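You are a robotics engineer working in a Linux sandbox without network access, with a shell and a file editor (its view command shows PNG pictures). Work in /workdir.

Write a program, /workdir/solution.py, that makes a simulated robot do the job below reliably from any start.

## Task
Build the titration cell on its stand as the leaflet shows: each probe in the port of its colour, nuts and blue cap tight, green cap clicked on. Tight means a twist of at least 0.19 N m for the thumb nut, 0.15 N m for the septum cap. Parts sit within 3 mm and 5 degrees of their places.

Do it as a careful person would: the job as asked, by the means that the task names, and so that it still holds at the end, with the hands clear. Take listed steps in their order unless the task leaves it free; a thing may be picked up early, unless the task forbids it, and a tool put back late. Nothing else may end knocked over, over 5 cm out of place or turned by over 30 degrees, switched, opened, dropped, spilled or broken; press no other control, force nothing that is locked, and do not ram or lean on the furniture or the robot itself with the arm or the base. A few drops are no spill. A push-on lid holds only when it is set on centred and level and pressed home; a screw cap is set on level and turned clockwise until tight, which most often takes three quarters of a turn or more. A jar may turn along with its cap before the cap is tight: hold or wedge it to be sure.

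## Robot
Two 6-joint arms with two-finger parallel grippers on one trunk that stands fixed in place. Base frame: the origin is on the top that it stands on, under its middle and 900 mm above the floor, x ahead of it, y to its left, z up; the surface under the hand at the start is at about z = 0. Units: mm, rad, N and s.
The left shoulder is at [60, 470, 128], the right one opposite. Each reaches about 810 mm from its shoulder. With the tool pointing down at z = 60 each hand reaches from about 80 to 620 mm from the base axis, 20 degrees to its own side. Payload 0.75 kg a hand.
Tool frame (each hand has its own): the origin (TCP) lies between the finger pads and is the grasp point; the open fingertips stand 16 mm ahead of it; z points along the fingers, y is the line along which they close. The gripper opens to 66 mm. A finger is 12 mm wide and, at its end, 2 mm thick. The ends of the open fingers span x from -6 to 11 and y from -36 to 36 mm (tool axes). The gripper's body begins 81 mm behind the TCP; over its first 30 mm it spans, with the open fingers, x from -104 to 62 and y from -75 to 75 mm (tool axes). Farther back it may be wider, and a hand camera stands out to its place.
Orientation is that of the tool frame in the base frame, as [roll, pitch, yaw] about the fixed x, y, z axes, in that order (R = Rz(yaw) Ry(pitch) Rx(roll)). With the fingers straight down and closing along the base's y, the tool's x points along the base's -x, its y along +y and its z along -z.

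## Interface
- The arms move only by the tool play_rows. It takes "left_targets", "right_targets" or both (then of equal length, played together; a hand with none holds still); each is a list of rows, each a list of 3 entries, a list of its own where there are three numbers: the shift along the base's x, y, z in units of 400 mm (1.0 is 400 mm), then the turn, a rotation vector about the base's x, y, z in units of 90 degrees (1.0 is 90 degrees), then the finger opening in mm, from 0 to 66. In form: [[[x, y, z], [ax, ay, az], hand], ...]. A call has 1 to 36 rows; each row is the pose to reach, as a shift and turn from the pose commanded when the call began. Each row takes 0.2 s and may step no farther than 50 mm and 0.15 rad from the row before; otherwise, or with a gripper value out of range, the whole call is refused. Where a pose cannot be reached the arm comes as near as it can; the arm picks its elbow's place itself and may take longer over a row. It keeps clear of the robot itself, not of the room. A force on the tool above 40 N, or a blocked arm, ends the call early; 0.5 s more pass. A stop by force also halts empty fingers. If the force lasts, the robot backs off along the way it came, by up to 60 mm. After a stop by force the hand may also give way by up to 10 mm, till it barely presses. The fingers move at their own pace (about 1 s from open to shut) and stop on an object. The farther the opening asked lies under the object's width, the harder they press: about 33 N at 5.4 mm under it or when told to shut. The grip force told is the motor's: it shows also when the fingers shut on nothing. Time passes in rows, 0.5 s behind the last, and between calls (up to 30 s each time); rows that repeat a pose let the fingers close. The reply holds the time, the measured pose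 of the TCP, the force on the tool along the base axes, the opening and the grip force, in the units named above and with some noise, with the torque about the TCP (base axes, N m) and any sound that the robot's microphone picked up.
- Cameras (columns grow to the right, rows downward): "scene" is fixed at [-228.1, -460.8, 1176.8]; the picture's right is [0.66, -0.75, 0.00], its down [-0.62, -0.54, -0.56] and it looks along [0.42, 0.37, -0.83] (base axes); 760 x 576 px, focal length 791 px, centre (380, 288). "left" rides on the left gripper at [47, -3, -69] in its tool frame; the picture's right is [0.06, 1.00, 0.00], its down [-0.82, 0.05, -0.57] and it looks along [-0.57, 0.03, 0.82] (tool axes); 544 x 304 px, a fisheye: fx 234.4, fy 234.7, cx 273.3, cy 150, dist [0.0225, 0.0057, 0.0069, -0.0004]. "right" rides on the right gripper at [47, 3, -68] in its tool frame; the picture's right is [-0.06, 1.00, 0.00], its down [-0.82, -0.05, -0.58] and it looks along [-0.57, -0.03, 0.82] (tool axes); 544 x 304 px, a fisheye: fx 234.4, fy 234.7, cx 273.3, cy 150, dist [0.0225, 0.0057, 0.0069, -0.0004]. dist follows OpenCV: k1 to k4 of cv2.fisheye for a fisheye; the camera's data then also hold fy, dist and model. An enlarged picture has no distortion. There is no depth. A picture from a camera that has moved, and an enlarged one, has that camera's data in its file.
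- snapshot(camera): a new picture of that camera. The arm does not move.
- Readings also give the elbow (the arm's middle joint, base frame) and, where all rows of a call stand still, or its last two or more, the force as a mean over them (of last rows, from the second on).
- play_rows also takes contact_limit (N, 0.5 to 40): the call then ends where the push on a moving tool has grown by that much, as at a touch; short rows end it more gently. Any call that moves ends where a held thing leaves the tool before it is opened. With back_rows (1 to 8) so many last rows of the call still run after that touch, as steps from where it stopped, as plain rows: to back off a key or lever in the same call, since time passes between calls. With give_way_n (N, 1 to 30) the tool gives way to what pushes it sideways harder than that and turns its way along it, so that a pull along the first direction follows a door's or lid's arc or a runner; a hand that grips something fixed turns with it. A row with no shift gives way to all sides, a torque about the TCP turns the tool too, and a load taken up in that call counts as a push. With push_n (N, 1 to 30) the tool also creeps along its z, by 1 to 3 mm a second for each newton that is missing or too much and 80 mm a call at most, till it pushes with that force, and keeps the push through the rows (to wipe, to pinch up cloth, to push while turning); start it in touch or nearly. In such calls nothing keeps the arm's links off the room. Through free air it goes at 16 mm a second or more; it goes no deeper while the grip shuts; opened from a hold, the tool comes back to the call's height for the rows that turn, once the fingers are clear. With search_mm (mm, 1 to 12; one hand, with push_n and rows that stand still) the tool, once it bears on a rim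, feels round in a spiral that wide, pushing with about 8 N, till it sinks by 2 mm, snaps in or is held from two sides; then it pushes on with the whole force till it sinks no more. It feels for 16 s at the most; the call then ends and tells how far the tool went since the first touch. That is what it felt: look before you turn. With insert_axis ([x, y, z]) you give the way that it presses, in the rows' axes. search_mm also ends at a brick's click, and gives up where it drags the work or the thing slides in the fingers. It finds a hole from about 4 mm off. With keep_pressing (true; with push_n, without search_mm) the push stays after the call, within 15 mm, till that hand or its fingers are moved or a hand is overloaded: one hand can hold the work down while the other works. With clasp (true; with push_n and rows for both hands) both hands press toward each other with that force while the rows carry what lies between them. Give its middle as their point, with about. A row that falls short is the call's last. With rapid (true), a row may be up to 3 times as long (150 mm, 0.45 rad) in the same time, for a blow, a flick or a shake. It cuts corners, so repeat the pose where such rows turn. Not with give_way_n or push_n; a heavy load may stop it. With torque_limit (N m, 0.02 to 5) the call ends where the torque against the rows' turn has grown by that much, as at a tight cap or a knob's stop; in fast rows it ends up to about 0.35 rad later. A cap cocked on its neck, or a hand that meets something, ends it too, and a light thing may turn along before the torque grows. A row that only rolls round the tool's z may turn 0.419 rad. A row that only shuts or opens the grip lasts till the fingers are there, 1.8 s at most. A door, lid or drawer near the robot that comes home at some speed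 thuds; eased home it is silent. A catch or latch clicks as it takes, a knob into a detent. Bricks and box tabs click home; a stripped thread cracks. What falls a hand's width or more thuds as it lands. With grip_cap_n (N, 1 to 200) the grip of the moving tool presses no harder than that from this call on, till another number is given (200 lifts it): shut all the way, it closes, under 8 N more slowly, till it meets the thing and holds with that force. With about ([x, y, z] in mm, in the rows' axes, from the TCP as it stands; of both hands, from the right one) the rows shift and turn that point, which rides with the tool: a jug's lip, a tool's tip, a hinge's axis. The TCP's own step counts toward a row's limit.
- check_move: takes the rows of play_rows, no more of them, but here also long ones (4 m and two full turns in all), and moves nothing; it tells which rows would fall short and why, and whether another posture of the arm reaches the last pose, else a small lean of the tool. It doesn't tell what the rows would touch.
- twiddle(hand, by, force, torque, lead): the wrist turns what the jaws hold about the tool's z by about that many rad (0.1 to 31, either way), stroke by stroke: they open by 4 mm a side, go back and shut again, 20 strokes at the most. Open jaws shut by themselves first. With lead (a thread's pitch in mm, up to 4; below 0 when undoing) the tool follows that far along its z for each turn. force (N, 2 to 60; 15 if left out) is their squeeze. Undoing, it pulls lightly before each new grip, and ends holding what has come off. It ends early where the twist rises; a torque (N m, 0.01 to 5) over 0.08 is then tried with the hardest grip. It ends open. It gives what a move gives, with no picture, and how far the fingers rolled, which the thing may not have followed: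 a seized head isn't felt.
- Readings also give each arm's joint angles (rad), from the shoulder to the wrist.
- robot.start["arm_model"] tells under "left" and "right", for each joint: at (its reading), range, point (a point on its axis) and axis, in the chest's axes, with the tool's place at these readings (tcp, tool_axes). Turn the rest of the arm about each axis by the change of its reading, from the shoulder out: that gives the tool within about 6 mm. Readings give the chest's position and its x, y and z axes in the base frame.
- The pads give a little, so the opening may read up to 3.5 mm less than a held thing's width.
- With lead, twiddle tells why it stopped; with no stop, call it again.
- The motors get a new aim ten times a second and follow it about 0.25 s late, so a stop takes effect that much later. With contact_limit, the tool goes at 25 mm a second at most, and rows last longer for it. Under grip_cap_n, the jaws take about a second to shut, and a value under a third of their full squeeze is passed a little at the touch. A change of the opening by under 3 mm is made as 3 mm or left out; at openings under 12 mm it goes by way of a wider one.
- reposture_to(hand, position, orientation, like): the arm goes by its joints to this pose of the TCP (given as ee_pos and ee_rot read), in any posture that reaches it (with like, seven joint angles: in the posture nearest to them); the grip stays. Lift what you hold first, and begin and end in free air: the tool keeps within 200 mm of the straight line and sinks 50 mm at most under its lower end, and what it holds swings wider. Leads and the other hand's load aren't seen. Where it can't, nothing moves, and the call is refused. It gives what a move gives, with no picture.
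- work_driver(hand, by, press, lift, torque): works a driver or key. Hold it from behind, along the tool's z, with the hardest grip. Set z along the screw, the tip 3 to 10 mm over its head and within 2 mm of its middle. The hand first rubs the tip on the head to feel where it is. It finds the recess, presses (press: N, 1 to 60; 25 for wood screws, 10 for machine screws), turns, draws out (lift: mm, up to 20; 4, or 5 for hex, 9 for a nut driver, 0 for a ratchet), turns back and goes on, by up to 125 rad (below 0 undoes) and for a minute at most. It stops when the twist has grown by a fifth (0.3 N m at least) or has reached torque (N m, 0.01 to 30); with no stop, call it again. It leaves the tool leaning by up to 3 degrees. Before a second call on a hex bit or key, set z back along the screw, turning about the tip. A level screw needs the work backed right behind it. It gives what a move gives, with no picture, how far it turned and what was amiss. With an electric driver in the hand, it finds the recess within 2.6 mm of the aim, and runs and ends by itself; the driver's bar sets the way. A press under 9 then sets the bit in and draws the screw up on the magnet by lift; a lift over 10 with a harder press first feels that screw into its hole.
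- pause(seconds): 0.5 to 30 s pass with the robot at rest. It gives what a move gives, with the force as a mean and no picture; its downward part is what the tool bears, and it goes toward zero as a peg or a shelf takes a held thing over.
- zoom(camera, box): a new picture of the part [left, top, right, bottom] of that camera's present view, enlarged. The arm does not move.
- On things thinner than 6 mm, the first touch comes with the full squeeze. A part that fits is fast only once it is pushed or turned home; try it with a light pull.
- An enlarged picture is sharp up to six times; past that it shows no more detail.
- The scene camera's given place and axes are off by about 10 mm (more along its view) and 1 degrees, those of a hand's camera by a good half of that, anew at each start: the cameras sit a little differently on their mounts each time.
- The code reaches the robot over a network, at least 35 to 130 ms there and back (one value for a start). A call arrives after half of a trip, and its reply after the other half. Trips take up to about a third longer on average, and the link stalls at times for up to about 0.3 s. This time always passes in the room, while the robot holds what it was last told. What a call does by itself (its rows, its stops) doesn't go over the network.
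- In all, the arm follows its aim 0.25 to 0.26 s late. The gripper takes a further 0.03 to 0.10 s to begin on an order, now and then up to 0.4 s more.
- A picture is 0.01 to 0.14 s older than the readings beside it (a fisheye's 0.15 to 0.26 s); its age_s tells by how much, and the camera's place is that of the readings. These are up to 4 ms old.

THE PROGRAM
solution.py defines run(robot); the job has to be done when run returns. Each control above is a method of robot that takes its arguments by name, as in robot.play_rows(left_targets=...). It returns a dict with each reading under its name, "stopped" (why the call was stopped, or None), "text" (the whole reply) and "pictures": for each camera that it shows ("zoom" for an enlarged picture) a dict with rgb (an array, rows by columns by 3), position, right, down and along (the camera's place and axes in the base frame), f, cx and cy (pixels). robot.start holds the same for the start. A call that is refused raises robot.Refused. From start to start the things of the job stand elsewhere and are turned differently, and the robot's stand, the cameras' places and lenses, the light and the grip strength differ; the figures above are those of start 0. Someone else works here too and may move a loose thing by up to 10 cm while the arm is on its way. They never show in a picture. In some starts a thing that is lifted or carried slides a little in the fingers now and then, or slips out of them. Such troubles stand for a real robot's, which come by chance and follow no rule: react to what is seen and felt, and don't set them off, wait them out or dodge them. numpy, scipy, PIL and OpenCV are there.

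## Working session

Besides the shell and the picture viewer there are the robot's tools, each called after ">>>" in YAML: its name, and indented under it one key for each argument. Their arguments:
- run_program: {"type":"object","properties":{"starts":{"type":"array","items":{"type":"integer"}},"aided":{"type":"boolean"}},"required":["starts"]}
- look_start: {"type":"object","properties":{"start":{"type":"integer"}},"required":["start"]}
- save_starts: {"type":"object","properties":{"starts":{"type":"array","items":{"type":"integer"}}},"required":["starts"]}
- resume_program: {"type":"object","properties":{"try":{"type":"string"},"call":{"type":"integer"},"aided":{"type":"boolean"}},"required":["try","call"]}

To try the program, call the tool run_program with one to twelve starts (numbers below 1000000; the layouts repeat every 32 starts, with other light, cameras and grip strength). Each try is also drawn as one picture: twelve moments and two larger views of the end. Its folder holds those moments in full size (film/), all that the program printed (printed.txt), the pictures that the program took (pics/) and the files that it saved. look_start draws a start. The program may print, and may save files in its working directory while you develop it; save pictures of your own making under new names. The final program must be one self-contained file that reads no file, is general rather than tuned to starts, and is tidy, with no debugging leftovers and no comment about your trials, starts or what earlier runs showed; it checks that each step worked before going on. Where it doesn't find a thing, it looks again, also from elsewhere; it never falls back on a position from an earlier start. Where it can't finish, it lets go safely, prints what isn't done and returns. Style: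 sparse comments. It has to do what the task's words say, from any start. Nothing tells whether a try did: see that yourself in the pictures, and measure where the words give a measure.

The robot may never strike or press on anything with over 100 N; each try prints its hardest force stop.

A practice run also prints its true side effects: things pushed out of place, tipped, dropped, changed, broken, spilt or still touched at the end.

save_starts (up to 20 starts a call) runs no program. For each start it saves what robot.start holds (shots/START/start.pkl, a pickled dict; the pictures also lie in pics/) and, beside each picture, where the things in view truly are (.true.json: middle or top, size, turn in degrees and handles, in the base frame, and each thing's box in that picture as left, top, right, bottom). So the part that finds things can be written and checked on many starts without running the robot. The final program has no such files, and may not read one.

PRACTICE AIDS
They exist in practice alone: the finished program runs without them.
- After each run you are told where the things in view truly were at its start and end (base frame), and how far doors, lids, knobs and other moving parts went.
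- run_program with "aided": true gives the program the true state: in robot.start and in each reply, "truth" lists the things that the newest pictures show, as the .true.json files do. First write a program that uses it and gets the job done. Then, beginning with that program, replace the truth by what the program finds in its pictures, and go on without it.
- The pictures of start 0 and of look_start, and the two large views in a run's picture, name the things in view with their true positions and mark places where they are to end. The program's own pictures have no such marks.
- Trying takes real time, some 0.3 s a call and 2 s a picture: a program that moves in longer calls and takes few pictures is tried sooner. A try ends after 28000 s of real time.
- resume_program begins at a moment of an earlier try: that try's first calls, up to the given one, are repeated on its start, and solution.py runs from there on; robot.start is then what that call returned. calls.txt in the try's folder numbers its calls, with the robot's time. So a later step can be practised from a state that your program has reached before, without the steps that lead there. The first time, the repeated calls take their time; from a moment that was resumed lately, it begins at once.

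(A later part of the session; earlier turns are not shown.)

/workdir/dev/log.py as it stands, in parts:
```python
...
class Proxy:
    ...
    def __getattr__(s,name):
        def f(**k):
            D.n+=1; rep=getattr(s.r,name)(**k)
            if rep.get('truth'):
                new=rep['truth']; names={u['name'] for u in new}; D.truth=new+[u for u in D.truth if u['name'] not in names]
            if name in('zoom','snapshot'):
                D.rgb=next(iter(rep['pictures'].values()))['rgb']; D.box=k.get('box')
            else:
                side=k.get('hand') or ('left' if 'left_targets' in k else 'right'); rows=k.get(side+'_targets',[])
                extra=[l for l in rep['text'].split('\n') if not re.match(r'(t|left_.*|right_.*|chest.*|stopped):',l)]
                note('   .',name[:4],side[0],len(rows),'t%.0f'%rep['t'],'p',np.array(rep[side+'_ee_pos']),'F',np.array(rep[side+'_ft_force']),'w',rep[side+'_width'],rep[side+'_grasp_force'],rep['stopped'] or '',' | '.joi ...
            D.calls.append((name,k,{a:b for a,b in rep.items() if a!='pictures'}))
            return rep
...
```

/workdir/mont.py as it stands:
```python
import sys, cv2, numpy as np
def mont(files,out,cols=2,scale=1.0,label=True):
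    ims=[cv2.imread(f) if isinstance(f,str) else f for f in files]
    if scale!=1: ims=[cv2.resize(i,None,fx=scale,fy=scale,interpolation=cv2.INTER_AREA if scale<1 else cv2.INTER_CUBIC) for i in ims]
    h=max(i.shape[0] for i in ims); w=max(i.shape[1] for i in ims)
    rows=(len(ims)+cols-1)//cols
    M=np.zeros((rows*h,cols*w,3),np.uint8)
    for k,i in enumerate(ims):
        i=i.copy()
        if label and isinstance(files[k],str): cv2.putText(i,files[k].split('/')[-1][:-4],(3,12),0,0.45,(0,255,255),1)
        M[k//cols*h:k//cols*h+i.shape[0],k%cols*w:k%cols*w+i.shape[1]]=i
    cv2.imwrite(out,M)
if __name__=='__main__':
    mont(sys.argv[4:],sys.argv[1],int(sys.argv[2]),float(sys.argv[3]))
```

```bash
cd /workdir/runs/011_start8; sed -n '/STEP cent/,$p' log.txt | cut -c1-230
```

```text
 39 STEP centring ring real 152
 39 PICK centring ring left tilt 11 [471.41 237.07   7.95] cpu 10
 40    . play l 35 t109 p [452.8 207.6  95.4] F [-4.2  2.8  0.9] w 23.90 0.00  left joints allow a turn about the tool's z of: [3.142, -2.793]
 41    # l f433 fing100/1 cent96/1
 41       centring ring true [466. 238.   8.] tilt0 z[0.0, 16.0] est-true [ 5.3 -1.  -0. ] | stand e [ 4.1 -1.1 -0. ]
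 42    . play l 6 t111 p [449.1 206.9  41.5] F [-0.3  0.   1.7] w 23.90 0.00  left joints allow a turn about the tool's z of: [3.142, -2.793]
 43    # l f349 fing86/1 cent96/0
 43       centring ring true [466. 238.   8.] tilt0 z[0.0, 16.0] est-true [ 5.2 -1.  -0. ] | stand e [ 4.  -1.1 -0. ]
 44    . play l 4 t113 p [449.7 207.1  24.7] F [ 0.3 -0.5  1.3] w 23.90 0.10  left joints allow a turn about the tool's z of: [3.142, -2.793]
 45    . play l 1 t114 p [449.1 207.2  23.1] F [1.2 0.1 4.1] w 6.90 32.70  left joints allow a turn about the tool's z of: [3.142, -2.793]
 46    . play l 8 t116 p [449.3 207.4  91.1] F [ 1.1 -0.7 -3.8] w 6.90 33.20  left joints allow a turn about the tool's z of: [3.142, -2.793]
 46 PLACE centring ring [184.11 130.86  36.48]
 47    . play l 28 t123 p [155.3 154.7 185.9] F [ 2.  -4.9  0.4] w 6.90 33.40  left joints allow a turn about the tool's z of: [2.094, -4.014]
 48    # l f311 stan77/5 rack77/5 cent94/1
 48       centring ring true [181. 135. 172.] tilt1 z[164.0, 181.0] est-true [ 3.5 -0.5 -0.9] inhand [ 0.7 -0.6 -0.1 -0.1 -0.   2. ] | stand e [ 3.8 -1.1  0. ]
 49    . play l 12 t126 p [154.4 152.3  94.2] F [0.4 0.  2.7] w 6.90 32.70  left joints allow a turn about the tool's z of: [1.92, -4.014]
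 50    # l f268 stan79/2 nut86/4 cent96/0
 50       centring ring true [182. 133.  80.] tilt0 z[72.0, 88.0] est-true [ 3.1 -1.  -1.5] inhand [ 0.8 -0.6 -0.2 -0.1 -0.   2. ] | stand e [ 3.8 -1.1  0.1]
 51    . play l 4 t128 p [153.1 152.7  76.2] F [-0.6 -0.5  2. ] w 6.90 33.00  left joints allow a turn about the tool's z of: [1.92, -4.014]
 52    # l f219 stan84/3 nut52/4!(90) cent83/0
 52       centring ring true [180. 133.  62.] tilt0 z[54.0, 70.0] est-true [ 4.1 -0.5 -1.9] inhand [ 0.8 -0.6 -0.2 -0.1 -0.   2. ] | stand e [ 3.8 -1.2  0.1]
 53    # s f3452 stan80/1 cros69/10 cent90/0
 53       centring ring true [180. 134.  62.] tilt0 z[54.0, 70.0] est-true [ 4.  -1.5 -1.8] inhand [ 0.8 -0.5 -0.2 -0.1 -0.   2. ] | stand e [ 3.7 -1.2  0.2]
 54    . play l 3 t130 p [153.2 152.1  70. ] F [-0.3  0.2  2.4] w 6.90 32.80  left joints allow a turn about the tool's z of: [1.92, -4.014]
 55    . play l 3 t131 p [152.4 152.   69.3] F [ 2.7 -5.2 -1. ] w 6.90 33.70  left joints allow a turn about the tool's z of: [1.92, -4.014]
 56    . play l 5 t132 p [152.5 150.9  60.3] F [ 1.  -1.9  7.1] w 6.90 32.60  left joints allow a turn about the tool's z of: [1.92, -4.014]
 56 entered -0.11
 57    . play l 4 t134 p [153.1 151.5  60.2] F [-1.4  1.4  3.6] w 6.90 33.10  left joints allow a turn about the tool's z of: [1.92, -4.014]
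 57 seated -0.16
 58    . play l 2 t135 p [153.1 151.5  60.2] F [-0.5  0.8 -1.2] w 6.90 32.90  left joints allow a turn about the tool's z of: [1.92, -4.014]
 59    . play l 1 t136 p [156.4 150.2  61.4] F [ 2.3 -1.6  0.4] w 16.60 0.10  left joints allow a turn about the tool's z of: [1.92, -4.014]
 60    . play l 13 t139 p [157.5 149.3 190.9] F [ 0.  -1.2 -3.2] w 16.80 0.00  left joints allow a turn about the tool's z of: [2.094, -4.014]
 61    # l f411 fing88/1 stan75/1 rack100/2!(7) nut88/3 cent73/0
 61       centring ring true [181. 132.  46.] tilt0 z[38.0, 54.0] est-true [ 3.6 -1.4 -1.2] | stand e [ 3.7 -1.3  0.2]
 62    # s f3326 stan77/1 rack100/0!(11) cros71/5 cent70/1
 62       centring ring true [181. 132.  46.] tilt0 z[38.0, 54.0] est-true [ 3.4 -1.5 -1.2] | stand e [ 3.7 -1.3  0.2]
 62 ended True [0.17 0.1  0.07 0.1  0.66 0.05]
 62 STEP glass real 220
 62 PICK glass left tilt 0 [278.5  349.58  40.66] cpu 11
 63    . play l 23 t145 p [291.2 375.6 184.5] F [ 3.6 -2.1  0.9] w 20.70 0.00  left joints allow a turn about the tool's z of: [2.967, -2.967]
 64    . play l 9 t148 p [290.6 395.9 133.8] F [ 0.2 -0.5  3.3] w 20.70 0.00  left joints allow a turn about the tool's z of: [3.142, -2.793]
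 65    # l f318 fing99/2 stan86/0!(6) head100/1 seal100/0 glas68/2 sept76/2
 65       glass true [275. 350.  41.] tilt0 z[0.0, 82.0] est-true [ 3.3 -0.9 -0.2] | stand e [ 3.7 -1.4  0.2]
 66    . play l 5 t150 p [290.1 395.2 105.2] F [0.2 0.  3. ] w 20.70 0.00  left joints allow a turn about the tool's z of: [3.142, -2.967]
 67    # l f282 fing99/1 head100/0 seal94/0 glas63/0 sept75/1
 67       glass true [275. 350.  41.] tilt0 z[0.0, 82.0] est-true [ 3.3 -1.  -0.2] | stand e [ 3.7 -1.4  0.2]
 68    . play l 6 t152 p [289.7 395.1  73.3] F [1.  0.2 2.7] w 20.70 0.10  left joints allow a turn about the tool's z of: [3.142, -2.967]
 69    . play l 1 t153 p [289.6 394.9  72.2] F [-0.7  0.8  4.9] w 2.50 33.20  left joints allow a turn about the tool's z of: [3.142, -2.967]
 70    . play l 7 t155 p [289.8 395.4 130.8] F [ 1.1  0.  -4.2] w 2.30 33.90  left joints allow a turn about the tool's z of: [3.142, -2.793]
 70 PLACE glass [183.76 130.5   36.72]
 71    . play l 23 t160 p [225.5 152.6 238.3] F [-2.   5.3 -4. ] w 2.30 33.50  left joints allow a turn about the tool's z of: [2.967, -2.967]
 72    # l f245 stan64/1 rack100/1!(13) sept100/0 cros87/5 cent26/0!(100) glas25/5!(34) dosi100/2 elec97/7
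 72       glass true [181. 132. 207.] tilt0 z[165.0, 248.0] est-true [ 1.9 -0.7 -0.5] inhand [-0.   0.1  0.2  0.2 -0.2  0.9] | stand e [ 3.7 -1.6  0.3]
 73    # l f244 stan61/0 rack100/4!(13) sept100/1 cros91/2 cent28/0!(100) glas30/2!(33) dosi100/2 elec88/0
 73       glass true [181. 132. 207.] tilt0 z[165.0, 248.0] est-true [ 1.7 -0.9 -0.6] inhand [-0.1  0.1  0.2  0.2 -0.2  1. ] | stand e [ 3.7 -1.6  0.3]
 74    . play l 10 t163 p [227.4 151.7 153.3] F [ 0.6 -0.7  0.6] w 2.30 33.10  left joints allow a turn about the tool's z of: [2.967, -2.967]
 75    # l f219 stan71/2 rack100/0 sept100/0 nut46/0!(24) cros88/3 cent30/0!(100) glas39/2 elec100/2
 75       glass true [183. 133. 121.] tilt1 z[80.0, 163.0] est-true [-3.1 -7.2 -1.6] inhand [ 7.5 -1.3  0.1  2.3 -2.2  0. ] | stand e [ 3.8 -1.7  0.3]
 76    . play l 7 t166 p [231.5 165.  127.5] F [ 3.9 -5.7 -0.6] w 2.30 32.70  left joints allow a turn about the tool's z of: [2.967, -2.967]
 77    # l f219 stan60/0 rack100/0 sept100/0 cros82/5 cent34/1!(92) glas33/0 dosi100/0 elec100/0 dryi90/0
 77       glass true [187. 139. 103.] tilt7 z[56.0, 149.0] est-true [-2.  -8.3 -1.2] inhand [ 8.  -1.5 -0.1  2.7 -1.7  0.4] | stand e [ 3.8 -1.7  0.4]
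 78    # s f2830 stan72/0 rack100/0 nut92/1 cros70/2 cent35/0!(82) glas15/0!(85)
 78       glass true [187. 139. 103.] tilt7 z[56.0, 149.0] est-true [-2.  -8.3 -1.2] inhand [ 8.  -1.5 -0.1  2.7 -1.7  0.4] | stand e [ 3.8 -1.7  0.4]
 79    . play l 3 t168 p [230.4 165.8 122.5] F [0.2 0.4 1.8] w 2.30 32.50  left joints allow a turn about the tool's z of: [2.967, -2.967]
 80    . play l 3 t169 p [229.6 165.6 120.8] F [ 0.6 -1.9  1.5] w 2.30 33.20  left joints allow a turn about the tool's z of: [2.967, -2.967]
 81    . play l 5 t170 p [229.5 163.3 111.8] F [-1.4 -1.1  2.2] w 2.30 33.20  left joints allow a turn about the tool's z of: [2.967, -2.967]
 81 entered 9.96
 82    . play l 5 t172 p [230.7 163.2 105.1] F [ 1.6 -1.3 13.5] w 2.50 32.90  left joints allow a turn about the tool's z of: [2.967, -2.967]
 82 seated 3.22
 83    . play l 2 t173 p [229.7 162.8 105.6] F [-0.8  0.4 -1.1] w 2.30 32.80  left joints allow a turn about the tool's z of: [2.967, -3.142]
 84    . play l 1 t174 p [229.9 163.  105.6] F [ 1.3 -0.6  0. ] w 11.50 0.70  left joints allow a turn about the tool's z of: [2.967, -3.142]
 85    . play l 11 t177 p [230.6 162.3 235.6] F [ 1.7 -1.  -3.5] w 11.50 0.00  left joints allow a turn about the tool's z of: [2.967, -2.967]
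 86    # l f390 fing96/1 stan71/0 nut93/1 cent44/2!(100) glas26/2!(88) dryi91/0
 86       glass true [181. 133.  79.] tilt0 z[38.0, 120.0] est-true [ 2.3 -5.4  2.5] | stand e [ 3.8 -1.8  0.4]
 87    # s f3209 stan72/0 rack100/0!(11) sept98/4 cros74/3 cent32/3!(85) glas61/1
 87       glass true [181. 133.  79.] tilt0 z[38.0, 120.0] est-true [ 2.2 -4.   2.8] | stand e [ 3.8 -1.8  0.4]
 87 ended False [ 0.34 -0.25  4.42  0.67 -1.    4.18]
 87 STEP cross real 297
 87 PICK cross left tilt 0 [359.67 179.37   5.43] cpu 12
 88    . play l 10 t180 p [351.2 187.3  88.7] F [-1.6  0.1  1.8] w 24.40 0.10  left joints allow a turn about the tool's z of: [3.142, -2.793]
 89    # l f636 fing100/0 cros88/1
 89       cross true [355. 181.   6.] tilt0 z[0.0, 12.0] est-true [ 4.6 -1.6 -0.6] | stand e [ 3.8 -1.7  0.4]
 90    . play l 6 t182 p [349.9 187.6  36.8] F [ 0.5 -0.9  2.1] w 24.40 0.00  left joints allow a turn about the tool's z of: [3.142, -2.793]
 91    # l f651 fing100/0 cros76/0
 91       cross true [355. 181.   6.] tilt0 z[0.0, 12.0] est-true [ 4.6 -1.6 -0.6] | stand e [ 3.8 -1.7  0.4]
 92    . play l 4 t184 p [349.6 187.5  18.3] F [ 0.5 -0.8  2.9] w 24.40 0.10  left joints allow a turn about the tool's z of: [3.142, -2.793]
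 93    . play l 1 t185 p [349.1 187.7  18. ] F [0.1 0.7 5.6] w 8.70 32.90  left joints allow a turn about the tool's z of: [3.142, -2.793]
 94    . play l 8 t188 p [350.  187.4  87.9] F [ 0.6 -1.3 -3.7] w 8.70 32.90  left joints allow a turn about the tool's z of: [3.142, -2.793]
 94 PLACE cross [183.35 129.04  65.17]
 95    . play l 15 t191 p [176.7 139.1 158.5] F [-0.3 -0.7  3.1] w 8.70 33.30  left joints allow a turn about the tool's z of: [3.491, -2.443]
 96    # l f559 stan68/2 cent40/5!(76) glas54/3 cros68/7
 96       cross true [182. 130. 147.] tilt1 z[140.0, 153.0] est-true [-0.8 -0.6 -2.7] inhand [-0.1 -0.2 -0.2 -1.7  0.9 -0.7] | stand e [ 3.7 -1.7  0.5]
 97    . play l 7 t194 p [179.2 139.5 111.8] F [0.7 0.2 3. ] w 8.70 32.50  left joints allow a turn about the tool's z of: [3.491, -2.443]
 98    # l f437 stan65/1 cent42/5!(61) glas69/1 cros61/2
 98       cross true [184. 131. 100.] tilt0 z[93.0, 106.0] est-true [ 0.2 -1.  -2.8] inhand [ 0.2 -0.3  0.1 -1.5  1.  -0.8] | stand e [ 3.7 -1.7  0.5]
 99    . play l 4 t195 p [178.7 139.6  93.3] F [ 1.9 -1.3  2.3] w 8.70 33.50  left joints allow a turn about the tool's z of: [3.491, -2.443]
100    . play l 4 t197 p [178.4 139.7  83. ] F [ 0.4 -0.4  2.7] w 8.70 32.70  left joints allow a turn about the tool's z of: [3.491, -2.443]
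100 seated -0.89
101    . play l 2 t198 p [178.3 139.7  82.9] F [ 0.5 -0.2 -0.1] w 8.70 33.20  left joints allow a turn about the tool's z of: [3.491, -2.443]
102    . play l 1 t199 p [178.3 139.7  83. ] F [ 0.   0.7 -1.4] w 17.70 0.00  left joints allow a turn about the tool's z of: [3.491, -2.443]
103    . play l 7 t201 p [178.9 138.7 156.9] F [ 0.6 -0.9 -3.7] w 17.70 0.00  left joints allow a turn about the tool's z of: [3.491, -2.443]
104    # l f502 fing100/2 stan72/0 nut67/1 cent42/4!(87) glas52/3 cros40/3!(100)
104       cross true [181. 130.  48.] tilt0 z[42.0, 54.0] est-true [ 2.6 -0.3 20.8] | stand e [ 3.7 -1.7  0.5]
105    # s f4557 stan73/0 cent39/3!(79) glas46/0 cros41/8!(100)
105       cross true [181. 130.  48.] tilt0 z[42.0, 54.0] est-true [ 2.6 -0.3 20.8] | stand e [ 3.7 -1.7  0.5]
105 ended False [ 0.04 -0.13  0.06 -0.03 -0.14 -0.83]
105 STEP seal ring real 349
105 PICK seal ring left tilt 0 [222.9  501.77   5.94] cpu 13
106    . play l 36 t210 p [220.2 548.1  87.9] F [4.4 2.4 1.4] w 26.90 0.20  left joints allow a turn about the tool's z of: [2.618, -3.316]
107    # l f370 fing98/0 seal86/1
107       seal ring true [219. 502.   6.] tilt0 z[0.0, 12.0] est-true [ 3.7 -0.2 -0.1] | stand e [ 3.5 -1.7  0.5]
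108    . play l 6 t212 p [219.  546.9  35.2] F [0.1 0.5 2.9] w 26.90 0.00  left joints allow a turn about the tool's z of: [2.618, -3.316]
109    # l f283 fing97/0 seal83/0
109       seal ring true [219. 502.   6.] tilt0 z[0.0, 12.0] est-true [ 3.7 -0.2 -0.1] | stand e [ 3.6 -1.8  0.5]
110    . play l 4 t213 p [220.3 545.7  18.4] F [-0.1  0.4  2.4] w 26.90 0.10  left joints allow a turn about the tool's z of: [2.618, -3.316]
111    . play l 3 t215 p [220.3 546.4  18.7] F [ 3.9  1.1 -1.3] w 26.90 0.00  left joints allow a turn about the tool's z of: [2.618, -3.316]
112    . play l 1 t216 p [220.1 546.7  18.7] F [ 0.1 -0.1  0. ] w 10.10 32.90  left joints allow a turn about the tool's z of: [2.618, -3.316]
113    . play l 8 t218 p [220.7 548.5  88.6] F [ 0.8  0.5 -3.2] w 10.10 33.30  left joints allow a turn about the tool's z of: [2.618, -3.316]
113 PLACE seal ring [183.48 130.16 114.87]
114    . play l 35 t226 p [223.  155.3 189.1] F [ 0.3 -0.4  2.5] w 10.10 33.70  left joints allow a turn about the tool's z of: [3.142, -2.793]
115    # l f280 stan75/0 rack100/1 sept100/0 seal90/0 cent54/0!(46) glas12/2!(44) cros39/11!(56) dosi100/0 elec100/0 dryi91/1
115       seal ring true [181. 132. 177.] tilt0 z[170.0, 183.0] est-true [ 2.7 -1.2 -0.5] inhand [ 0.3  0.   0.4  0.6  0.4 -0.3] | stand e [ 3.5 -1.8  0.5]
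116    . play l 6 t228 p [223.1 155.3 148.7] F [-0.7 -0.4  2.4] w 10.10 33.50  left joints allow a turn about the tool's z of: [3.142, -2.967]
117    # l f238 stan82/1 rack100/0 sept100/0 nut100/0 seal89/0 cent67/3 cros47/10!(91) dosi100/0 elec100/0 dryi95/1
117       seal ring true [181. 133. 137.] tilt1 z[130.0, 144.0] est-true [ 3.  -1.9 -0.8] inhand [ 0.3 -0.1  0.4  0.6  0.4 -0.3] | stand e [ 3.5 -1.8  0.5]
118    # s f3506 stan72/0 seal93/0 cent36/3!(67) glas16/0!(36) cros45/10!(37)
118       seal ring true [181. 133. 137.] tilt1 z[130.0, 144.0] est-true [ 3.  -1.9 -0.8] inhand [ 0.4  0.   0.5  0.6  0.4 -0.3] | stand e [ 3.5 -1.8  0.6]
119    . play l 3 t230 p [223.8 154.8 143.5] F [ 0.2 -0.9  2.8] w 10.10 33.20  left joints allow a turn about the tool's z of: [3.142, -2.967]
120    . play l 3 t231 p [222.5 154.1 143.2] F [ 1.9 -4.4  0.6] w 10.10 33.10  left joints allow a turn about the tool's z of: [3.142, -2.967]
121    . play l 5 t233 p [223.  155.1 133.4] F [ 0.3 -0.6  2.5] w 10.10 33.30  left joints allow a turn about the tool's z of: [3.142, -2.967]
121 entered 0.22
122    . play l 4 t234 p [223.5 154.1 131.6] F [0.8 0.7 2.4] w 10.10 33.30  left joints allow a turn about the tool's z of: [3.142, -2.967]
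122 seated -1.56
123    . play l 2 t235 p [223.4 154.  131.5] F [ 0.  -0.7  0. ] w 10.10 33.10  left joints allow a turn about the tool's z of: [3.142, -2.967]
124    . play l 1 t236 p [223.4 153.4 131.6] F [ 2.  -2.9  1.4] w 19.10 0.00  left joints allow a turn about the tool's z of: [3.142, -2.967]
125    . play l 6 t238 p [224.2 153.2 186.1] F [ 0.1 -0.9 -2.8] w 19.10 0.00  left joints allow a turn about the tool's z of: [3.142, -2.967]
126    # l f260 fing95/0 stan79/1 rack100/0 sept100/0 nut88/0 seal88/0 cent58/0 cros34/5!(100) dosi100/0 elec94/1 dryi80/0
126       seal ring true [181. 132. 119.] tilt0 z[113.0, 125.0] est-true [ 3.2 -1.8 -0.5] | stand e [ 3.5 -1.8  0.6]
127    # s f3255 stan71/0 sept100/0!(10) seal93/0 cent42/2!(64) glas7/0!(31) cros36/11!(72)
127       seal ring true [181. 132. 119.] tilt0 z[113.0, 125.0] est-true [ 3.2 -1.7 -0.6] | stand e [ 3.5 -1.8  0.6]
127 ended True [ 0.65  0.3  -0.71  0.26  0.76 -2.52]
127 STEP head real 421
127 PICK head left tilt 0 [448.99 430.92  15.84] cpu 15
128    . play l 22 t244 p [415.7 346.1 121. ] F [ 0.1 -0.7  3.1] w 43.00 0.10  left joints allow a turn about the tool's z of: [4.014, -1.92]
129    . play l 9 t247 p [437.3 426.9 102. ] F [0.4 0.  2.7] w 43.00 0.10  left joints allow a turn about the tool's z of: [4.363, -1.571]
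130    # l f295 fing100/0 head99/0
130       head true [444. 431.  16.] tilt0 z[0.0, 32.0] est-true [ 4.9 -0.1 -0.2] | stand e [ 3.5 -1.8  0.6]
131    . play l 6 t249 p [437.2 426.4  56.1] F [1.1 0.  2.4] w 43.00 0.10  left joints allow a turn about the tool's z of: [4.363, -1.571]
132    # l f219 fing91/0 head98/0
132       head true [444. 431.  16.] tilt0 z[0.0, 32.0] est-true [ 4.9 -0.1 -0.2] | stand e [ 3.5 -1.8  0.6]
133    . play l 5 t250 p [436.8 426.   32. ] F [ 0.4 -0.5  1.9] w 43.00 0.10  left joints allow a turn about the tool's z of: [4.363, -1.571]
134    . play l 1 t252 p [436.3 426.   30.8] F [2.2 0.2 5.9] w 21.40 32.90  left joints allow a turn about the tool's z of: [4.363, -1.571]
135    . play l 8 t254 p [436.3 426.5  98.4] F [ 2.1 -0.3 -4.5] w 21.40 33.20  left joints allow a turn about the tool's z of: [4.363, -1.571]
135 PLACE head [183.36 130.21 124.08]
136    . play l 19 t259 p [372.2 253.  169.6] F [ 3.2 -2.2 -4.9] w 21.40 33.10  left joints allow a turn about the tool's z of: [3.142, -2.793]
137    . play l 19 t263 p [219.  141.1 245.2] F [ 0.9 -1.6 -6. ] w 21.40 33.80  left joints allow a turn about the tool's z of: [1.92, -4.189]
138    . play l 9 t266 p [183.2 132.3 211. ] F [ 1.8 -6.7  0.2] w 21.40 33.00  left joints allow a turn about the tool's z of: [1.571, -4.363]
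139    # l f219 stan100/0!(5) rack100/1 sept96/0 nut89/0 nut96/0 head87/0
139       head true [169. 133. 197.] tilt1 z[180.0, 214.0] est-true [ 3.8 -0.8 -0.8] inhand [ 0.1  0.1 -0.2  0.1 -0.3  1.5] | stand e [ 3.5 -1.8  0.6]
140    . play l 4 t267 p [182.5 133.3 193.1] F [ 2.1 -5.9  0.2] w 21.40 32.90  left joints allow a turn about the tool's z of: [1.571, -4.363]
141    # l f219 stan93/0!(6) rack100/0 sept100/0 nut56/2 nut96/0 head87/0
141       head true [169. 134. 179.] tilt0 z[162.0, 195.0] est-true [ 2.8 -1.  -0.7] inhand [ 0.2  0.1 -0.2  0.1 -0.3  1.5] | stand e [ 3.5 -1.8  0.6]
142    # s f2337 stan72/0 rack100/0 nut96/1 head91/3 seal100/0 cent35/1!(43) glas7/0!(27) cros36/9!(29)
142       head true [169. 134. 179.] tilt0 z[162.0, 195.0] est-true [ 2.2 -1.4 -1.1] inhand [ 0.1  0.1 -0.2 -0.  -0.3  1.4] | stand e [ 3.5 -1.8  0.6]
143    . play l 3 t269 p [181.2 133.1 187.5] F [-0.1 -1.8 -0.7] w 21.40 32.90  left joints allow a turn about the tool's z of: [1.571, -4.363]
144    . play l 3 t270 p [181.9 132.9 188.7] F [ 0.5 -0.6 -5.4] w 21.40 33.30  left joints allow a turn about the tool's z of: [1.571, -4.363]
145    . play l 5 t272 p [181.1 132.7 179.6] F [-0.7 -2.3  1.1] w 21.40 33.00  left joints allow a turn about the tool's z of: [1.571, -4.363]
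145 entered 24.36
146    . play l 8 t274 p [181.1 132.6 155.8] F [-0.7 -3.1  5.2] w 21.40 33.50  left joints allow a turn about the tool's z of: [1.571, -4.363]
146 seated 0.56
147    . play l 2 t275 p [181.1 132.6 155.8] F [ 1.2 -3.4  1.6] w 21.40 33.50  left joints allow a turn about the tool's z of: [1.571, -4.363]
148    . play l 1 t277 p [181.1 132.5 155.9] F [ 0.5 -0.8  0. ] w 29.40 0.00  left joints allow a turn about the tool's z of: [1.571, -4.363]
149    . play l 6 t279 p [181.4 132.5 215.5] F [ 0.3 -0.2 -2.8] w 29.40 0.10  left joints allow a turn about the tool's z of: [1.571, -4.363]
150    # l f219 fing100/0 stan85/0 rack100/0 sept100/0 nut100/2 nut92/0 nut96/0 head97/1
150       head true [168. 133. 141.] tilt0 z[125.0, 157.0] est-true [ 3.1 -1.5 -0.6] | stand e [ 3.5 -1.8  0.6]
151    # s f2411 stan70/0 rack100/0 nut93/1 head98/1 cent37/3!(33) glas9/0!(13)
151       head true [168. 133. 141.] tilt0 z[125.0, 157.0] est-true [ 2.9 -1.7 -0.8] | stand e [ 3.5 -1.7  0.6]
151 ended True [-0.12 -0.13 -0.06  0.39  0.13  0.08]
151 STEP nut real 510
151 PICK nut left tilt 0 [187.1  -73.62   8.31] cpu 16
152    . play l 19 t283 p [189.7 -52.2 116.9] F [-2.   9.9 -1.1] w 44.40 0.00  left hand out of reach, approached as far as the arm can: row 15 (row 15: the arm would meet the robot's body; short by 14.0 mm and 0.07 rad) | left jo
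153    # l f475 fing100/0 rack100/0 nut91/1
153       nut true [184. -71.   9.] tilt0 z[0.0, 17.0] est-true [ 3.1 -2.4 -0.7] | stand e [ 3.4 -1.6  0.7]
154    . play l 8 t285 p [188.5 -47.5  91.5] F [  2.4 -10.1   0.4] w 44.40 0.00  left hand out of reach, approached as far as the arm can: row 2 (row 2: the arm would meet the robot's body; short by 5.0 mm and 0.017 rad) | left jo
155    # l f485 fing93/0 rack100/2!(14) nut90/0
155       nut true [184. -71.   9.] tilt0 z[0.0, 17.0] est-true [ 3.1 -2.4 -0.7] | stand e [ 3.4 -1.6  0.7]
156    . play l 11 t287 p [188.3 -48.5  97.2] F [0.  2.8 2. ] w 44.40 0.10  left hand out of reach, approached as far as the arm can: row 6 (row 6: the arm would meet the robot's body; short by 12.0 mm and 0.035 rad) | left joints
157    . play l 12 t289 p [188.5 -49.7 113.9] F [-0.1 -0.8  2.9] w 44.40 0.10  left hand out of reach, approached as far as the arm can: row 6 (row 6: the arm would meet the robot's body; short by 4.0 mm and 0.017 rad) | left join
158    . play l 14 t291 p [187.8 -52.7 131.8] F [0.6 0.2 2.5] w 44.40 0.10  left hand out of reach, approached as far as the arm can: row 8 (row 8: the arm would meet the robot's body; short by 8.0 mm and 0.035 rad) | left joints 
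159    . play l 17 t294 p [187.8 -56.6 140. ] F [ 0.5 -1.1  3.5] w 44.40 0.10  left hand out of reach, approached as far as the arm can: row 11 (row 11: the arm would meet the robot's body; short by 3.0 mm and 0.017 rad) | left jo
160    . play l 1 t295 p [187.7 -56.2 135.5] F [ 0.5 -4.   2.2] w 0.00 25.10  left joints allow a turn about the tool's z of: [2.443, -3.491]
161    . play l 1 t298 p [187.6 -56.  135.3] F [ 1.1 -3.   1.8] w 43.90 0.00  left joints allow a turn about the tool's z of: [2.443, -3.491]
162    . play l 10 t300 p [188.6 -45.2 289. ] F [-1.6  2.3 -1.1] w 43.90 0.00  left hand out of reach, approached as far as the arm can: row 8 (row 8: the arm is stretched; short by 12.0 mm and 0.0 rad) | left joints allow a turn 
162 trouble the fingers missed the nut
162 PICK nut left tilt 0 [187.12 -73.39   8.3 ] cpu 16
162 trouble there is no free way for the arm
162 PICK nut left tilt 0 [187.12 -73.39   8.3 ] cpu 16
162 trouble there is no free way for the arm
162 PICK nut left tilt 0 [187.12 -73.39   8.3 ] cpu 16
162 trouble there is no free way for the arm
```

```bash
cd /workdir/runs; sed -i "s/stopped):',l)\]/stopped):|.*joints allow',l)]/" ../dev/log.py; for s in 1 12; do sed -n '/STEP glass/,$p' 011_start$s/log.txt | sed 's/left joints allow.*//; s/right joints allow.*//' | cut -c1-200 | head -64; done
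```

```text
 67 STEP glass real 229
 67 PICK glass left tilt 0 [119.77 300.65  40.55] cpu 12
 68    . play l 14 t139 p [123.5 241.4 160.8] F [ 0.6 -4.4  1.5] w 21.10 0.00  left hand out of reach, approached as far as the arm can: row 8 (row 8: the arm would meet the robot's body; short by 6.0
 69    # l f361 fing94/0 stan42/10 rack100/19!(13) glas26/1!(45) blue100/28 gree99/5
 69       glass true [119. 302.  41.] tilt0 z[0.0, 82.0] est-true [ 0.7 -0.9 -0.5] | stand e [ 1.1 -1.1  0.2]
 70    # l f251 fing96/0 stan13/2!(33) rack15/0!(38) glas92/0 blue4/0!(97) gree11/1!(100) nut60/0 nut33/1!(100) cent36/7!(11) elec58/33!(54)
 70       glass true [119. 302.  41.] tilt0 z[0.0, 82.0] est-true [ 3.3 -3.7 -0.5] | stand e [ 1.1 -1.1  0.2]
 71    . play l 9 t141 p [121.6 244.  141.6] F [ 1.2 -2.7  1.6] w 21.10 0.00  left hand out of reach, approached as far as the arm can: row 5 (row 5: the arm would meet the robot's body; short by 7.0 
 72    # l f318 fing100/0 stan23/6!(24) rack27/14!(15) glas85/0 blue11/1!(100) gree15/1!(100)
 72       glass true [119. 302.  41.] tilt0 z[0.0, 82.0] est-true [ 3.3 -3.7 -0.6] | stand e [ 1.1 -1.1  0.2]
 73    . play l 13 t143 p [120.9 244.3 117.2] F [ 1.4 -3.4  1. ] w 21.10 0.00  left hand out of reach, approached as far as the arm can: row 9 (row 9: the arm would meet the robot's body; short by 7.0
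 74    . play l 12 t146 p [120.5 244.9 118.2] F [ 0.3 -3.7  1.6] w 21.10 0.10  left hand out of reach, approached as far as the arm can: row 9 (row 9: the arm would meet the robot's body; short by 7.0
 75    . play l 12 t148 p [120.6 245.5 121. ] F [ 0.7 -3.7  0.2] w 21.10 0.00  left hand out of reach, approached as far as the arm can: row 8 (row 8: the arm would meet the robot's body; short by 4.0
 76    . play l 12 t150 p [124.9 236.8 130.4] F [-0.9  3.1 -1. ] w 21.10 0.00 stopped in row 8 (left hand): the arm was blocked (arm near the robot's body); the commanded pose is now the measured one 
 76 trouble stopped in row 8 (left hand): the arm was blocked (arm near the robot's body); the commanded pose is now the measured one
 76 PICK glass left tilt 0 [122.33 298.27  40.42] cpu 12
 77    . play l 6 t151 p [123.  239.1 130.8] F [ 1.4 -5.  -0.7] w 21.10 0.00  left hand out of reach, approached as far as the arm can: row 2 (row 2: the arm would meet the robot's body; short by 22.0
 78    # l f284 fing98/0 stan29/12!(28) rack40/8!(30) glas74/0 blue18/6!(92) gree98/38!(100) nut48/2!(100)
 78       glass true [119. 302.  41.] tilt0 z[0.0, 82.0] est-true [ 3.2 -3.7 -0.5] | stand e [ 1.1 -1.1  0.2]
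 79    . play l 9 t152 p [121.6 245.  110. ] F [ 1.4 -3.7 -1.2] w 21.10 0.10  left hand out of reach, approached as far as the arm can: row 4 (row 4: the arm would meet the robot's body; short by 10.0
 80    # l f236 fing100/0 stan34/12!(21) rack100/30!(22) glas72/2 blue95/36!(100) gree96/31!(100) nut75/23
 80       glass true [119. 302.  41.] tilt0 z[0.0, 82.0] est-true [ 3.1 -3.5 -0.1] | stand e [ 1.1 -1.1  0.2]
 81    . play l 12 t155 p [117.7 257.4  82.8] F [ 1.9 -4.5  1.6] w 21.10 0.50  left hand out of reach, approached as far as the arm can: row 9 (row 9: the arm would meet the robot's body; short by 6.0
 82    . play l 10 t157 p [116.7 263.8  82.3] F [ 2.7 -6.8 -0.4] w 21.10 0.30  left hand out of reach, approached as far as the arm can: row 7 (row 7: the arm would meet the robot's body; short by 7.0
 83    . play l 8 t159 p [116.6 265.2  83. ] F [  1.8 -10.    1. ] w 21.10 0.20  left hand out of reach, approached as far as the arm can: row 5 (row 5: the arm would meet the robot's body; short by 5
 84    . play l 8 t160 p [117.6 265.4  82.5] F [ 2.6 -7.8  1.8] w 21.30 0.50  left hand out of reach, approached as far as the arm can: row 5 (row 5: the arm would meet the robot's body; short by 6.0 
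 85    . play l 1 t161 p [116.6 263.6  84. ] F [  1.5 -10.8   3.4] w 0.00 24.80  
 86    . play l 8 t164 p [145.8 244.9 144.7] F [-0.2 -0.8 -3.3] w 0.00 24.60  
 86 PLACE glass [272.12 175.83  36.7 ]
 87    . play l 20 t168 p [305.2 128.  250.9] F [-2.1  4.6 -2.4] w 0.00 24.10  
 88    # l f219 stan82/4 rack90/2 blue100/0 gree91/0 sept100/1 nut100/1 nut100/2 cent53/2!(75) glas18/0!(29)
 88       glass true [107. 322.  41.] tilt0 z[0.0, 82.0] est-true [ 190.4 -161.   164.6] inhand [ 10.    1.9  -7.4 -34.5  47.9  -2.5] | stand e [ 1.1 -1.3  0.3]
 89    # l f219 stan89/2 rack89/1 blue100/0 gree100/0 sept100/0 nut100/0 nut100/2 cent52/2!(75) glas31/0
 89       glass true [107. 322.  41.] tilt0 z[0.0, 82.0] est-true [ 189.1 -162.2  163.5] inhand [ 12.6   1.6  -6.7 -36.   49.7  -3.2] | stand e [ 1.1 -1.3  0.3]
 90    . play l 11 t171 p [292.1 136.6 167.5] F [ 0.5 -0.2  2.3] w 0.00 24.80  
 91    # l f219 stan87/0 rack91/1 blue11/0!(96) sept97/1 nut100/0 cent64/0 glas25/2!(31)
 91       glass true [107. 322.  41.] tilt0 z[0.0, 82.0] est-true [ 175.  -153.6   80.1] inhand [ 12.6   1.6  -6.7 -36.   49.7  -3.2] | stand e [ 1.1 -1.3  0.3]
 92    # l f219 stan90/4 rack91/0 blue7/0!(96) sept98/0 nut100/2 cent64/3 glas34/10
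 92       glass true [107. 322.  41.] tilt0 z[0.0, 82.0] est-true [ 185.6 -145.8   74.5] inhand [ 11.9  14.8  -5.3 -32.1  51.5  -7. ] | stand e [ 1.1 -1.3  0.3]
 93    . play l 9 t174 p [255.4 130.4 149.1] F [ 1.9 -4.4  0. ] w 0.00 24.80  
 94    # l f219 stan81/3 sept97/2 nut100/2 nut100/1 cent76/0 glas21/2!(36)
 94       glass true [107. 322.  41.] tilt0 z[0.0, 82.0] est-true [ 170.7 -149.5   61.2] inhand [ 11.9  14.8  -5.3 -32.1  51.5  -7. ] | stand e [ 1.1 -1.4  0.4]
 95    # l f219 stan78/1 sept95/0 nut100/2 nut98/1 cent75/0 glas26/9!(50)
 95       glass true [107. 322.  41.] tilt0 z[0.0, 82.0] est-true [ 170.7 -149.6   61.2] inhand [ 11.9  14.8  -5.3 -32.1  51.5  -7. ] | stand e [ 1.1 -1.4  0.5]
 96    # s f2277 stan83/1 rack100/1!(12) sept91/0 nut97/2 cent86/0!(6) glas8/0!(20)
 96       glass true [107. 322.  41.] tilt0 z[0.0, 82.0] est-true [ 170.7 -149.6   61.2] inhand [ 11.9  14.8  -5.3 -32.1  51.5  -7. ] | stand e [ 1.1 -1.5  0.5]
 97    . play l 3 t176 p [252.1 132.5 144.7] F [0.4 0.3 1.7] w 0.00 24.90  
 98    . play l 3 t177 p [251.6 132.7 143.7] F [-0.4 -0.9  2.9] w 0.00 24.60  
 99    . play l 3 t178 p [251.1 132.7 143.6] F [-0.5  2.  -0.5] w 0.00 24.50  
100    . play l 3 t179 p [250.6 132.2 143.4] F [1.1 1.  0.4] w 0.00 24.80  
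101    . play l 5 t181 p [250.4 131.7 133.1] F [-0.5  2.   4.7] w 0.00 25.00  
101 entered 9.28
102    . play l 5 t182 p [248.3 132.6 119.1] F [ 0.8 -1.   3.6] w 0.00 25.00  
102 seated -4.61
103    . play l 2 t183 p [248.2 131.8 119. ] F [-1.3  0.5  0.1] w 0.00 24.60  
104    . play l 1 t184 p [248.5 131.5 119.4] F [-0.7  1.4 -0.9] w 10.90 0.10  
105    . play l 13 t188 p [250.6 130.6 250.1] F [ 1.  -0.2 -2.8] w 10.90 0.20  
106    # l f371 fing89/1 stan89/2 rack100/1 sept98/1 nut100/0 cros64/0 cent71/3 glas40/8 dosi100/1 elec93/0 dryi84/1
106       glass true [107. 322.  41.] tilt0 z[0.0, 82.0] est-true [ 155.3 -136.5   28.3] | stand e [ 1.1 -0.6  0.5]
107    # s f2473 stan76/3 nut96/2
107       glass true [107. 322.  41.] tilt0 z[0.0, 82.0] est-true [ 155.3 -136.5   28.4] | stand e [ 1.1 -0.6  0.5]
107 ended True [-13.96  -5.53  -8.2   -3.37   2.39  -6.85]
107 STEP cross real 318
107 trouble no arm can bring the cross to its place
 67 STEP glass real 224
 67 PICK glass left tilt 0 [ 83.64 127.77  40.62] cpu 14
 68    . play l 13 t145 p [149.8 101.6 139.8] F [ 1.7 -6.4  0.4] w 20.70 0.10  left hand out of reach, approached as far as the arm can: row 8 (row 8: the arm would meet the robot's body; short by 22.
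 69    # l f319 fing38/4 stan65/5 rack100/2!(13) glas84/7 nut88/6
 69       glass true [ 89. 126.  41.] tilt0 z[0.0, 82.0] est-true [-5.7  1.5 -0.5] | stand e [-3.8  1.7  0.4]
 70    . play l 7 t146 p [150.   93.6 137.8] F [ 0.4 -1.   3. ] w 20.70 0.10  left hand out of reach, approached as far as the arm can: row 3 (row 3: the arm would meet the robot's body; short by 8.0 
 71    # l f318 fing32/3 stan53/2 rack100/1 glas85/6 nut83/4
 71       glass true [ 89. 126.  41.] tilt0 z[0.0, 82.0] est-true [-5.8  1.5 -0.5] | stand e [-3.9  1.8  0.4]
 72    . play l 11 t148 p [150.8  87.3 117.4] F [ 0.9 -2.4  1.9] w 20.70 0.10  left hand out of reach, approached as far as the arm can: row 5 (row 5: the arm would meet the robot's body; short by 6.0
 73    . play l 11 t150 p [153.5  76.5 129.4] F [ 1.4 -4.3  0.4] w 20.70 0.10  left hand out of reach, approached as far as the arm can: row 6 (row 6: the arm would meet the robot's body; short by 6.0
 74    . play l 13 t152 p [154.8  64.2 144.1] F [ 1.7 -6.1  1.2] w 20.70 0.00  left hand out of reach, approached as far as the arm can: row 7 (row 7: the arm would meet the robot's body; short by 5.0
 75    . play l 15 t154 p [157.8  49.  161.4] F [ 0.8 -5.3  0.7] w 20.70 0.10  left hand out of reach, approached as far as the arm can: row 8 (row 8: the arm would meet the robot's body; short by 5.0
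 76    . play l 1 t156 p [156.7  50.1 159.6] F [ 1.1 -5.8  1.3] w 0.00 18.90  
 77    . play l 9 t158 p [181.2 -24.4 322.1] F [-2.   7.  -5.1] w 0.00 18.90  
 77 PLACE glass [275.11  45.73  36.93]
 78    . play l 29 t159 p [197.6 -84.2 407.4] F [-0.6  4.2 -2.5] w 0.00 19.30  left hand out of reach, approached as far as the arm can: row 3 (row 3: the arm is stretched; short by 20.0 mm and 0.035 
 79    # l f219 rack96/15 blue100/1 sept100/1 nut92/0 nut100/0 glas21/5!(50) drai100/2 dosi100/0 elec92/0 dryi80/0
 79       glass true [ 89. 126.  41.] tilt0 z[0.0, 82.0] est-true [  47.9 -204.2  215.8] inhand [ 13.3   2.6  -3.3 -31.6 115.4 -67.1] | stand e [-4.   1.5  0.4]
 80    # l f219 rack18/0!(72) blue27/0!(100) sept13/0!(100) nut15/0!(100) nut22/0!(100) glas22/11!(55) drai57/21 dosi61/0 elec69/0 dryi29/1!(100)
 80       glass true [ 89. 126.  41.] tilt0 z[0.0, 82.0] est-true [  47.8 -204.7  215.7] inhand [ 13.3   2.6  -3.3 -31.6 115.4 -67. ] | stand e [-4.   1.5  0.4]
 81    . play l 36 t161 p [196.6 -86.9 405.7] F [-0.8  1.3 -0.2] w 0.00 19.20  left hand out of reach, approached as far as the arm can: row 1 (row 1: the arm is stretched; short by 12.0 mm and 0.087 
 82    . play l 1 t161 p [196.3 -87.1 407.9] F [-0.5  0.3  0.9] w 0.00 19.50  
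 83    # l f219 rack51/33!(69) blue27/1!(100) sept14/1!(100) nut22/0!(100) nut21/1!(100) glas26/10!(56) drai66/3 dosi62/0 elec74/0 dryi26/0!(100)
 83       glass true [ 89. 126.  41.] tilt0 z[0.0, 82.0] est-true [  47.4 -206.9  215.3] inhand [ 13.3   2.6  -3.3 -31.6 115.4 -67. ] | stand e [-4.   1.5  0.4]
 84    # l f219 rack28/0!(68) blue29/4!(100) sept15/2!(100) nut21/1!(100) nut18/2!(100) glas22/10!(59) drai66/1 dosi63/0 elec73/0 dryi26/0!(100)
 84       glass true [ 89. 126.  41.] tilt0 z[0.0, 82.0] est-true [  47.5 -207.   215.3] inhand [ 13.3   2.6  -3.3 -31.6 115.4 -67. ] | stand e [-4.   1.5  0.4]
 85    . play l 34 t163 p [190.2 -90.9 409. ] F [ 1.2 -0.5 -0.7] w 0.00 18.90  left hand out of reach, approached as far as the arm can: row 1 (row 1: the arm is stretched; short by 31.0 mm and 0.07 r
 86    # l f219 rack92/46!(62) blue33/4!(100) sept100/34!(100) nut91/34!(100) nut100/48!(100) glas19/7!(60) drai100/27 dosi100/20 elec87/0 dryi79/6
 86       glass true [ 89. 126.  41.] tilt0 z[0.0, 82.0] est-true [  44.3 -212.1  217.3] inhand [ 13.3   2.6  -3.3 -31.6 115.4 -67. ] | stand e [-3.9  1.6  0.4]
 87    # l f219 rack97/20 sept100/10 nut81/5 nut100/11 glas23/4!(58) drai100/4 dosi100/4 elec92/0 dryi80/1
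 87       glass true [ 89. 126.  41.] tilt0 z[0.0, 82.0] est-true [  43.8 -212.7  218.5] inhand [ 13.3   2.6  -3.3 -31.5 115.4 -67.1] | stand e [-3.9  1.4  0.4]
 88    # s f1892 stan71/0 rack94/3 gree94/0 sept99/1 nut89/0 nut100/1 cent67/2 glas18/4!(61) drai100/2 dosi100/2 elec98/0 dryi79/0
 88       glass true [ 89. 126.  41.] tilt0 z[0.0, 82.0] est-true [  43.8 -212.5  218.7] inhand [ 13.3   2.6  -3.3 -31.5 115.3 -67.1] | stand e [-3.9  1.5  0.4]
 89    . play l 35 t164 p [190.2 -91.  408.8] F [-0.1 -0.7 -0.6] w 0.00 18.90  left hand out of reach, approached as far as the arm can: row 1 (row 1: the arm would meet the robot's body; short by 40.
 90    . play l 35 t165 p [190.1 -91.1 408.7] F [ 0.8 -1.2  0.2] w 0.00 18.80  left hand out of reach, approached as far as the arm can: row 1 (row 1: the arm would meet the robot's body; short by 40.
 91    . play l 35 t166 p [190.1 -91.1 408.7] F [-0.7 -0.4 -0.6] w 0.00 18.90  left hand out of reach, approached as far as the arm can: row 1 (row 1: the arm would meet the robot's body; short by 40.
 92    . play l 35 t167 p [190.1 -91.1 408.7] F [ 0.3 -1.3 -0.6] w 0.00 19.00  left hand out of reach, approached as far as the arm can: row 1 (row 1: the arm would meet the robot's body; short by 39.
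 93    . play l 36 t168 p [190.1 -91.1 408.7] F [-0.6 -0.7 -0.4] w 0.00 18.90  left hand out of reach, approached as far as the arm can: row 1 (row 1: the arm would meet the robot's body; short by 42.
 94    . play l 36 t176 p [245.7 -66.5 328.1] F [ 3.4 -9.1  3.9] w 0.00 19.40  
 95    . play l 4 t177 p [245.7 -66.3 328.3] F [ 3.5 -7.9  3.3] w 0.00 18.60  
 95 entered 111.18
 96    . play l 36 t178 p [208.3 -76.3 371.7] F [ 0.4 -2.4 -2.1] w 0.00 19.00  left hand out of reach, approached as far as the arm can: row 2 (row 2: the arm would meet the robot's body; short by 7.0
 97    . play l 2 t179 p [208.9 -76.3 373.4] F [ 0.5  1.1 -2.8] w 0.00 18.60  
 97 seated 156.32
 98    . play l 7 t180 p [208.9 -76.3 373.8] F [-0.9 -0.1 -1.8] w 0.00 19.50  left hand out of reach, approached as far as the arm can: row 1 (row 1: the arm would meet the robot's body; short by 47.0
 99    . play l 1 t181 p [210.4 -75.2 377.4] F [-0.3  2.5 -4.3] w 11.00 0.10  
100    . play l 21 t182 p [210.9 -70.1 410.8] F [-2.5  7.6 -7.2] w 11.00 0.10  left hand out of reach, approached as far as the arm can: row 2 (row 2: the arm would meet the robot's body; short by 24.
101    # l f260 fing30/3 rack98/2 nut86/0 nut100/3 glas27/7!(41) drai100/0 dosi100/1 elec93/0 dryi80/0
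101       glass true [ 89. 126.  41.] tilt0 z[0.0, 82.0] est-true [  56.7 -204.8  189. ] | stand e [-3.9  1.4  0.4]
102    # s f2885 rack83/3 sept98/1 nut91/0 nut100/0 glas18/6!(50) elec98/1
102       glass true [ 89. 126.  41.] tilt0 z[0.0, 82.0] est-true [  56.7 -204.7  189. ] | stand e [-3.9  1.3  0.4]
102 ended False [ -24.4    17.37  -85.54 -117.82  145.84  156.81]
102 STEP cross real 294
102 PICK cross left tilt 0 [444.04 184.05   5.65] cpu 16
103    . play l 21 t187 p [487.3 177.9  63. ] F [ 6.3 -5.2 -1.6] w 24.00 0.10  
104    # l f417 fing36/3 cros20/0!(100)
104       cross true [496. 257.   6.] tilt0 z[0.0, 12.0] est-true [-52.  -73.   -0.3] | stand e [-3.9  1.3  0.4]
105    # l f314 fing33/3 cros16/7!(100)
105       cross true [496. 257.   6.] tilt0 z[0.0, 12.0] est-true [-52.  -73.   -0.3] | stand e [-3.9  1.3  0.4]
106    # s f3033 stan69/0 head99/2!(9) gree100/2
107    . play l 14 t192 p [439.1 170.  339.7] F [ 0.4 -1.2 -3.4] w 24.00 0.00  
108    # l f260 fing32/2 stan61/2!(5) rack90/3 head96/3 gree97/1 nut87/1 drai93/1 dosi99/0 dryi78/0
109    . play l 18 t196 p [347.8 283.8 310.5] F [ 5.6 -3.6  2.6] w 24.00 0.00  
110    # l f260 fing31/3 stan57/4!(13) head88/2 seal91/4
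```

```bash
cd /workdir/runs/011_start8/ov; python ../../../mont.py ../../../tmp/a.png 4 0.8 065.jpg 067.jpg 072.jpg 075.jpg 086.jpg 087.jpg 096.jpg 104.jpg 115.jpg 139.jpg 142.jpg 150.jpg
```

```text
(no output)
```

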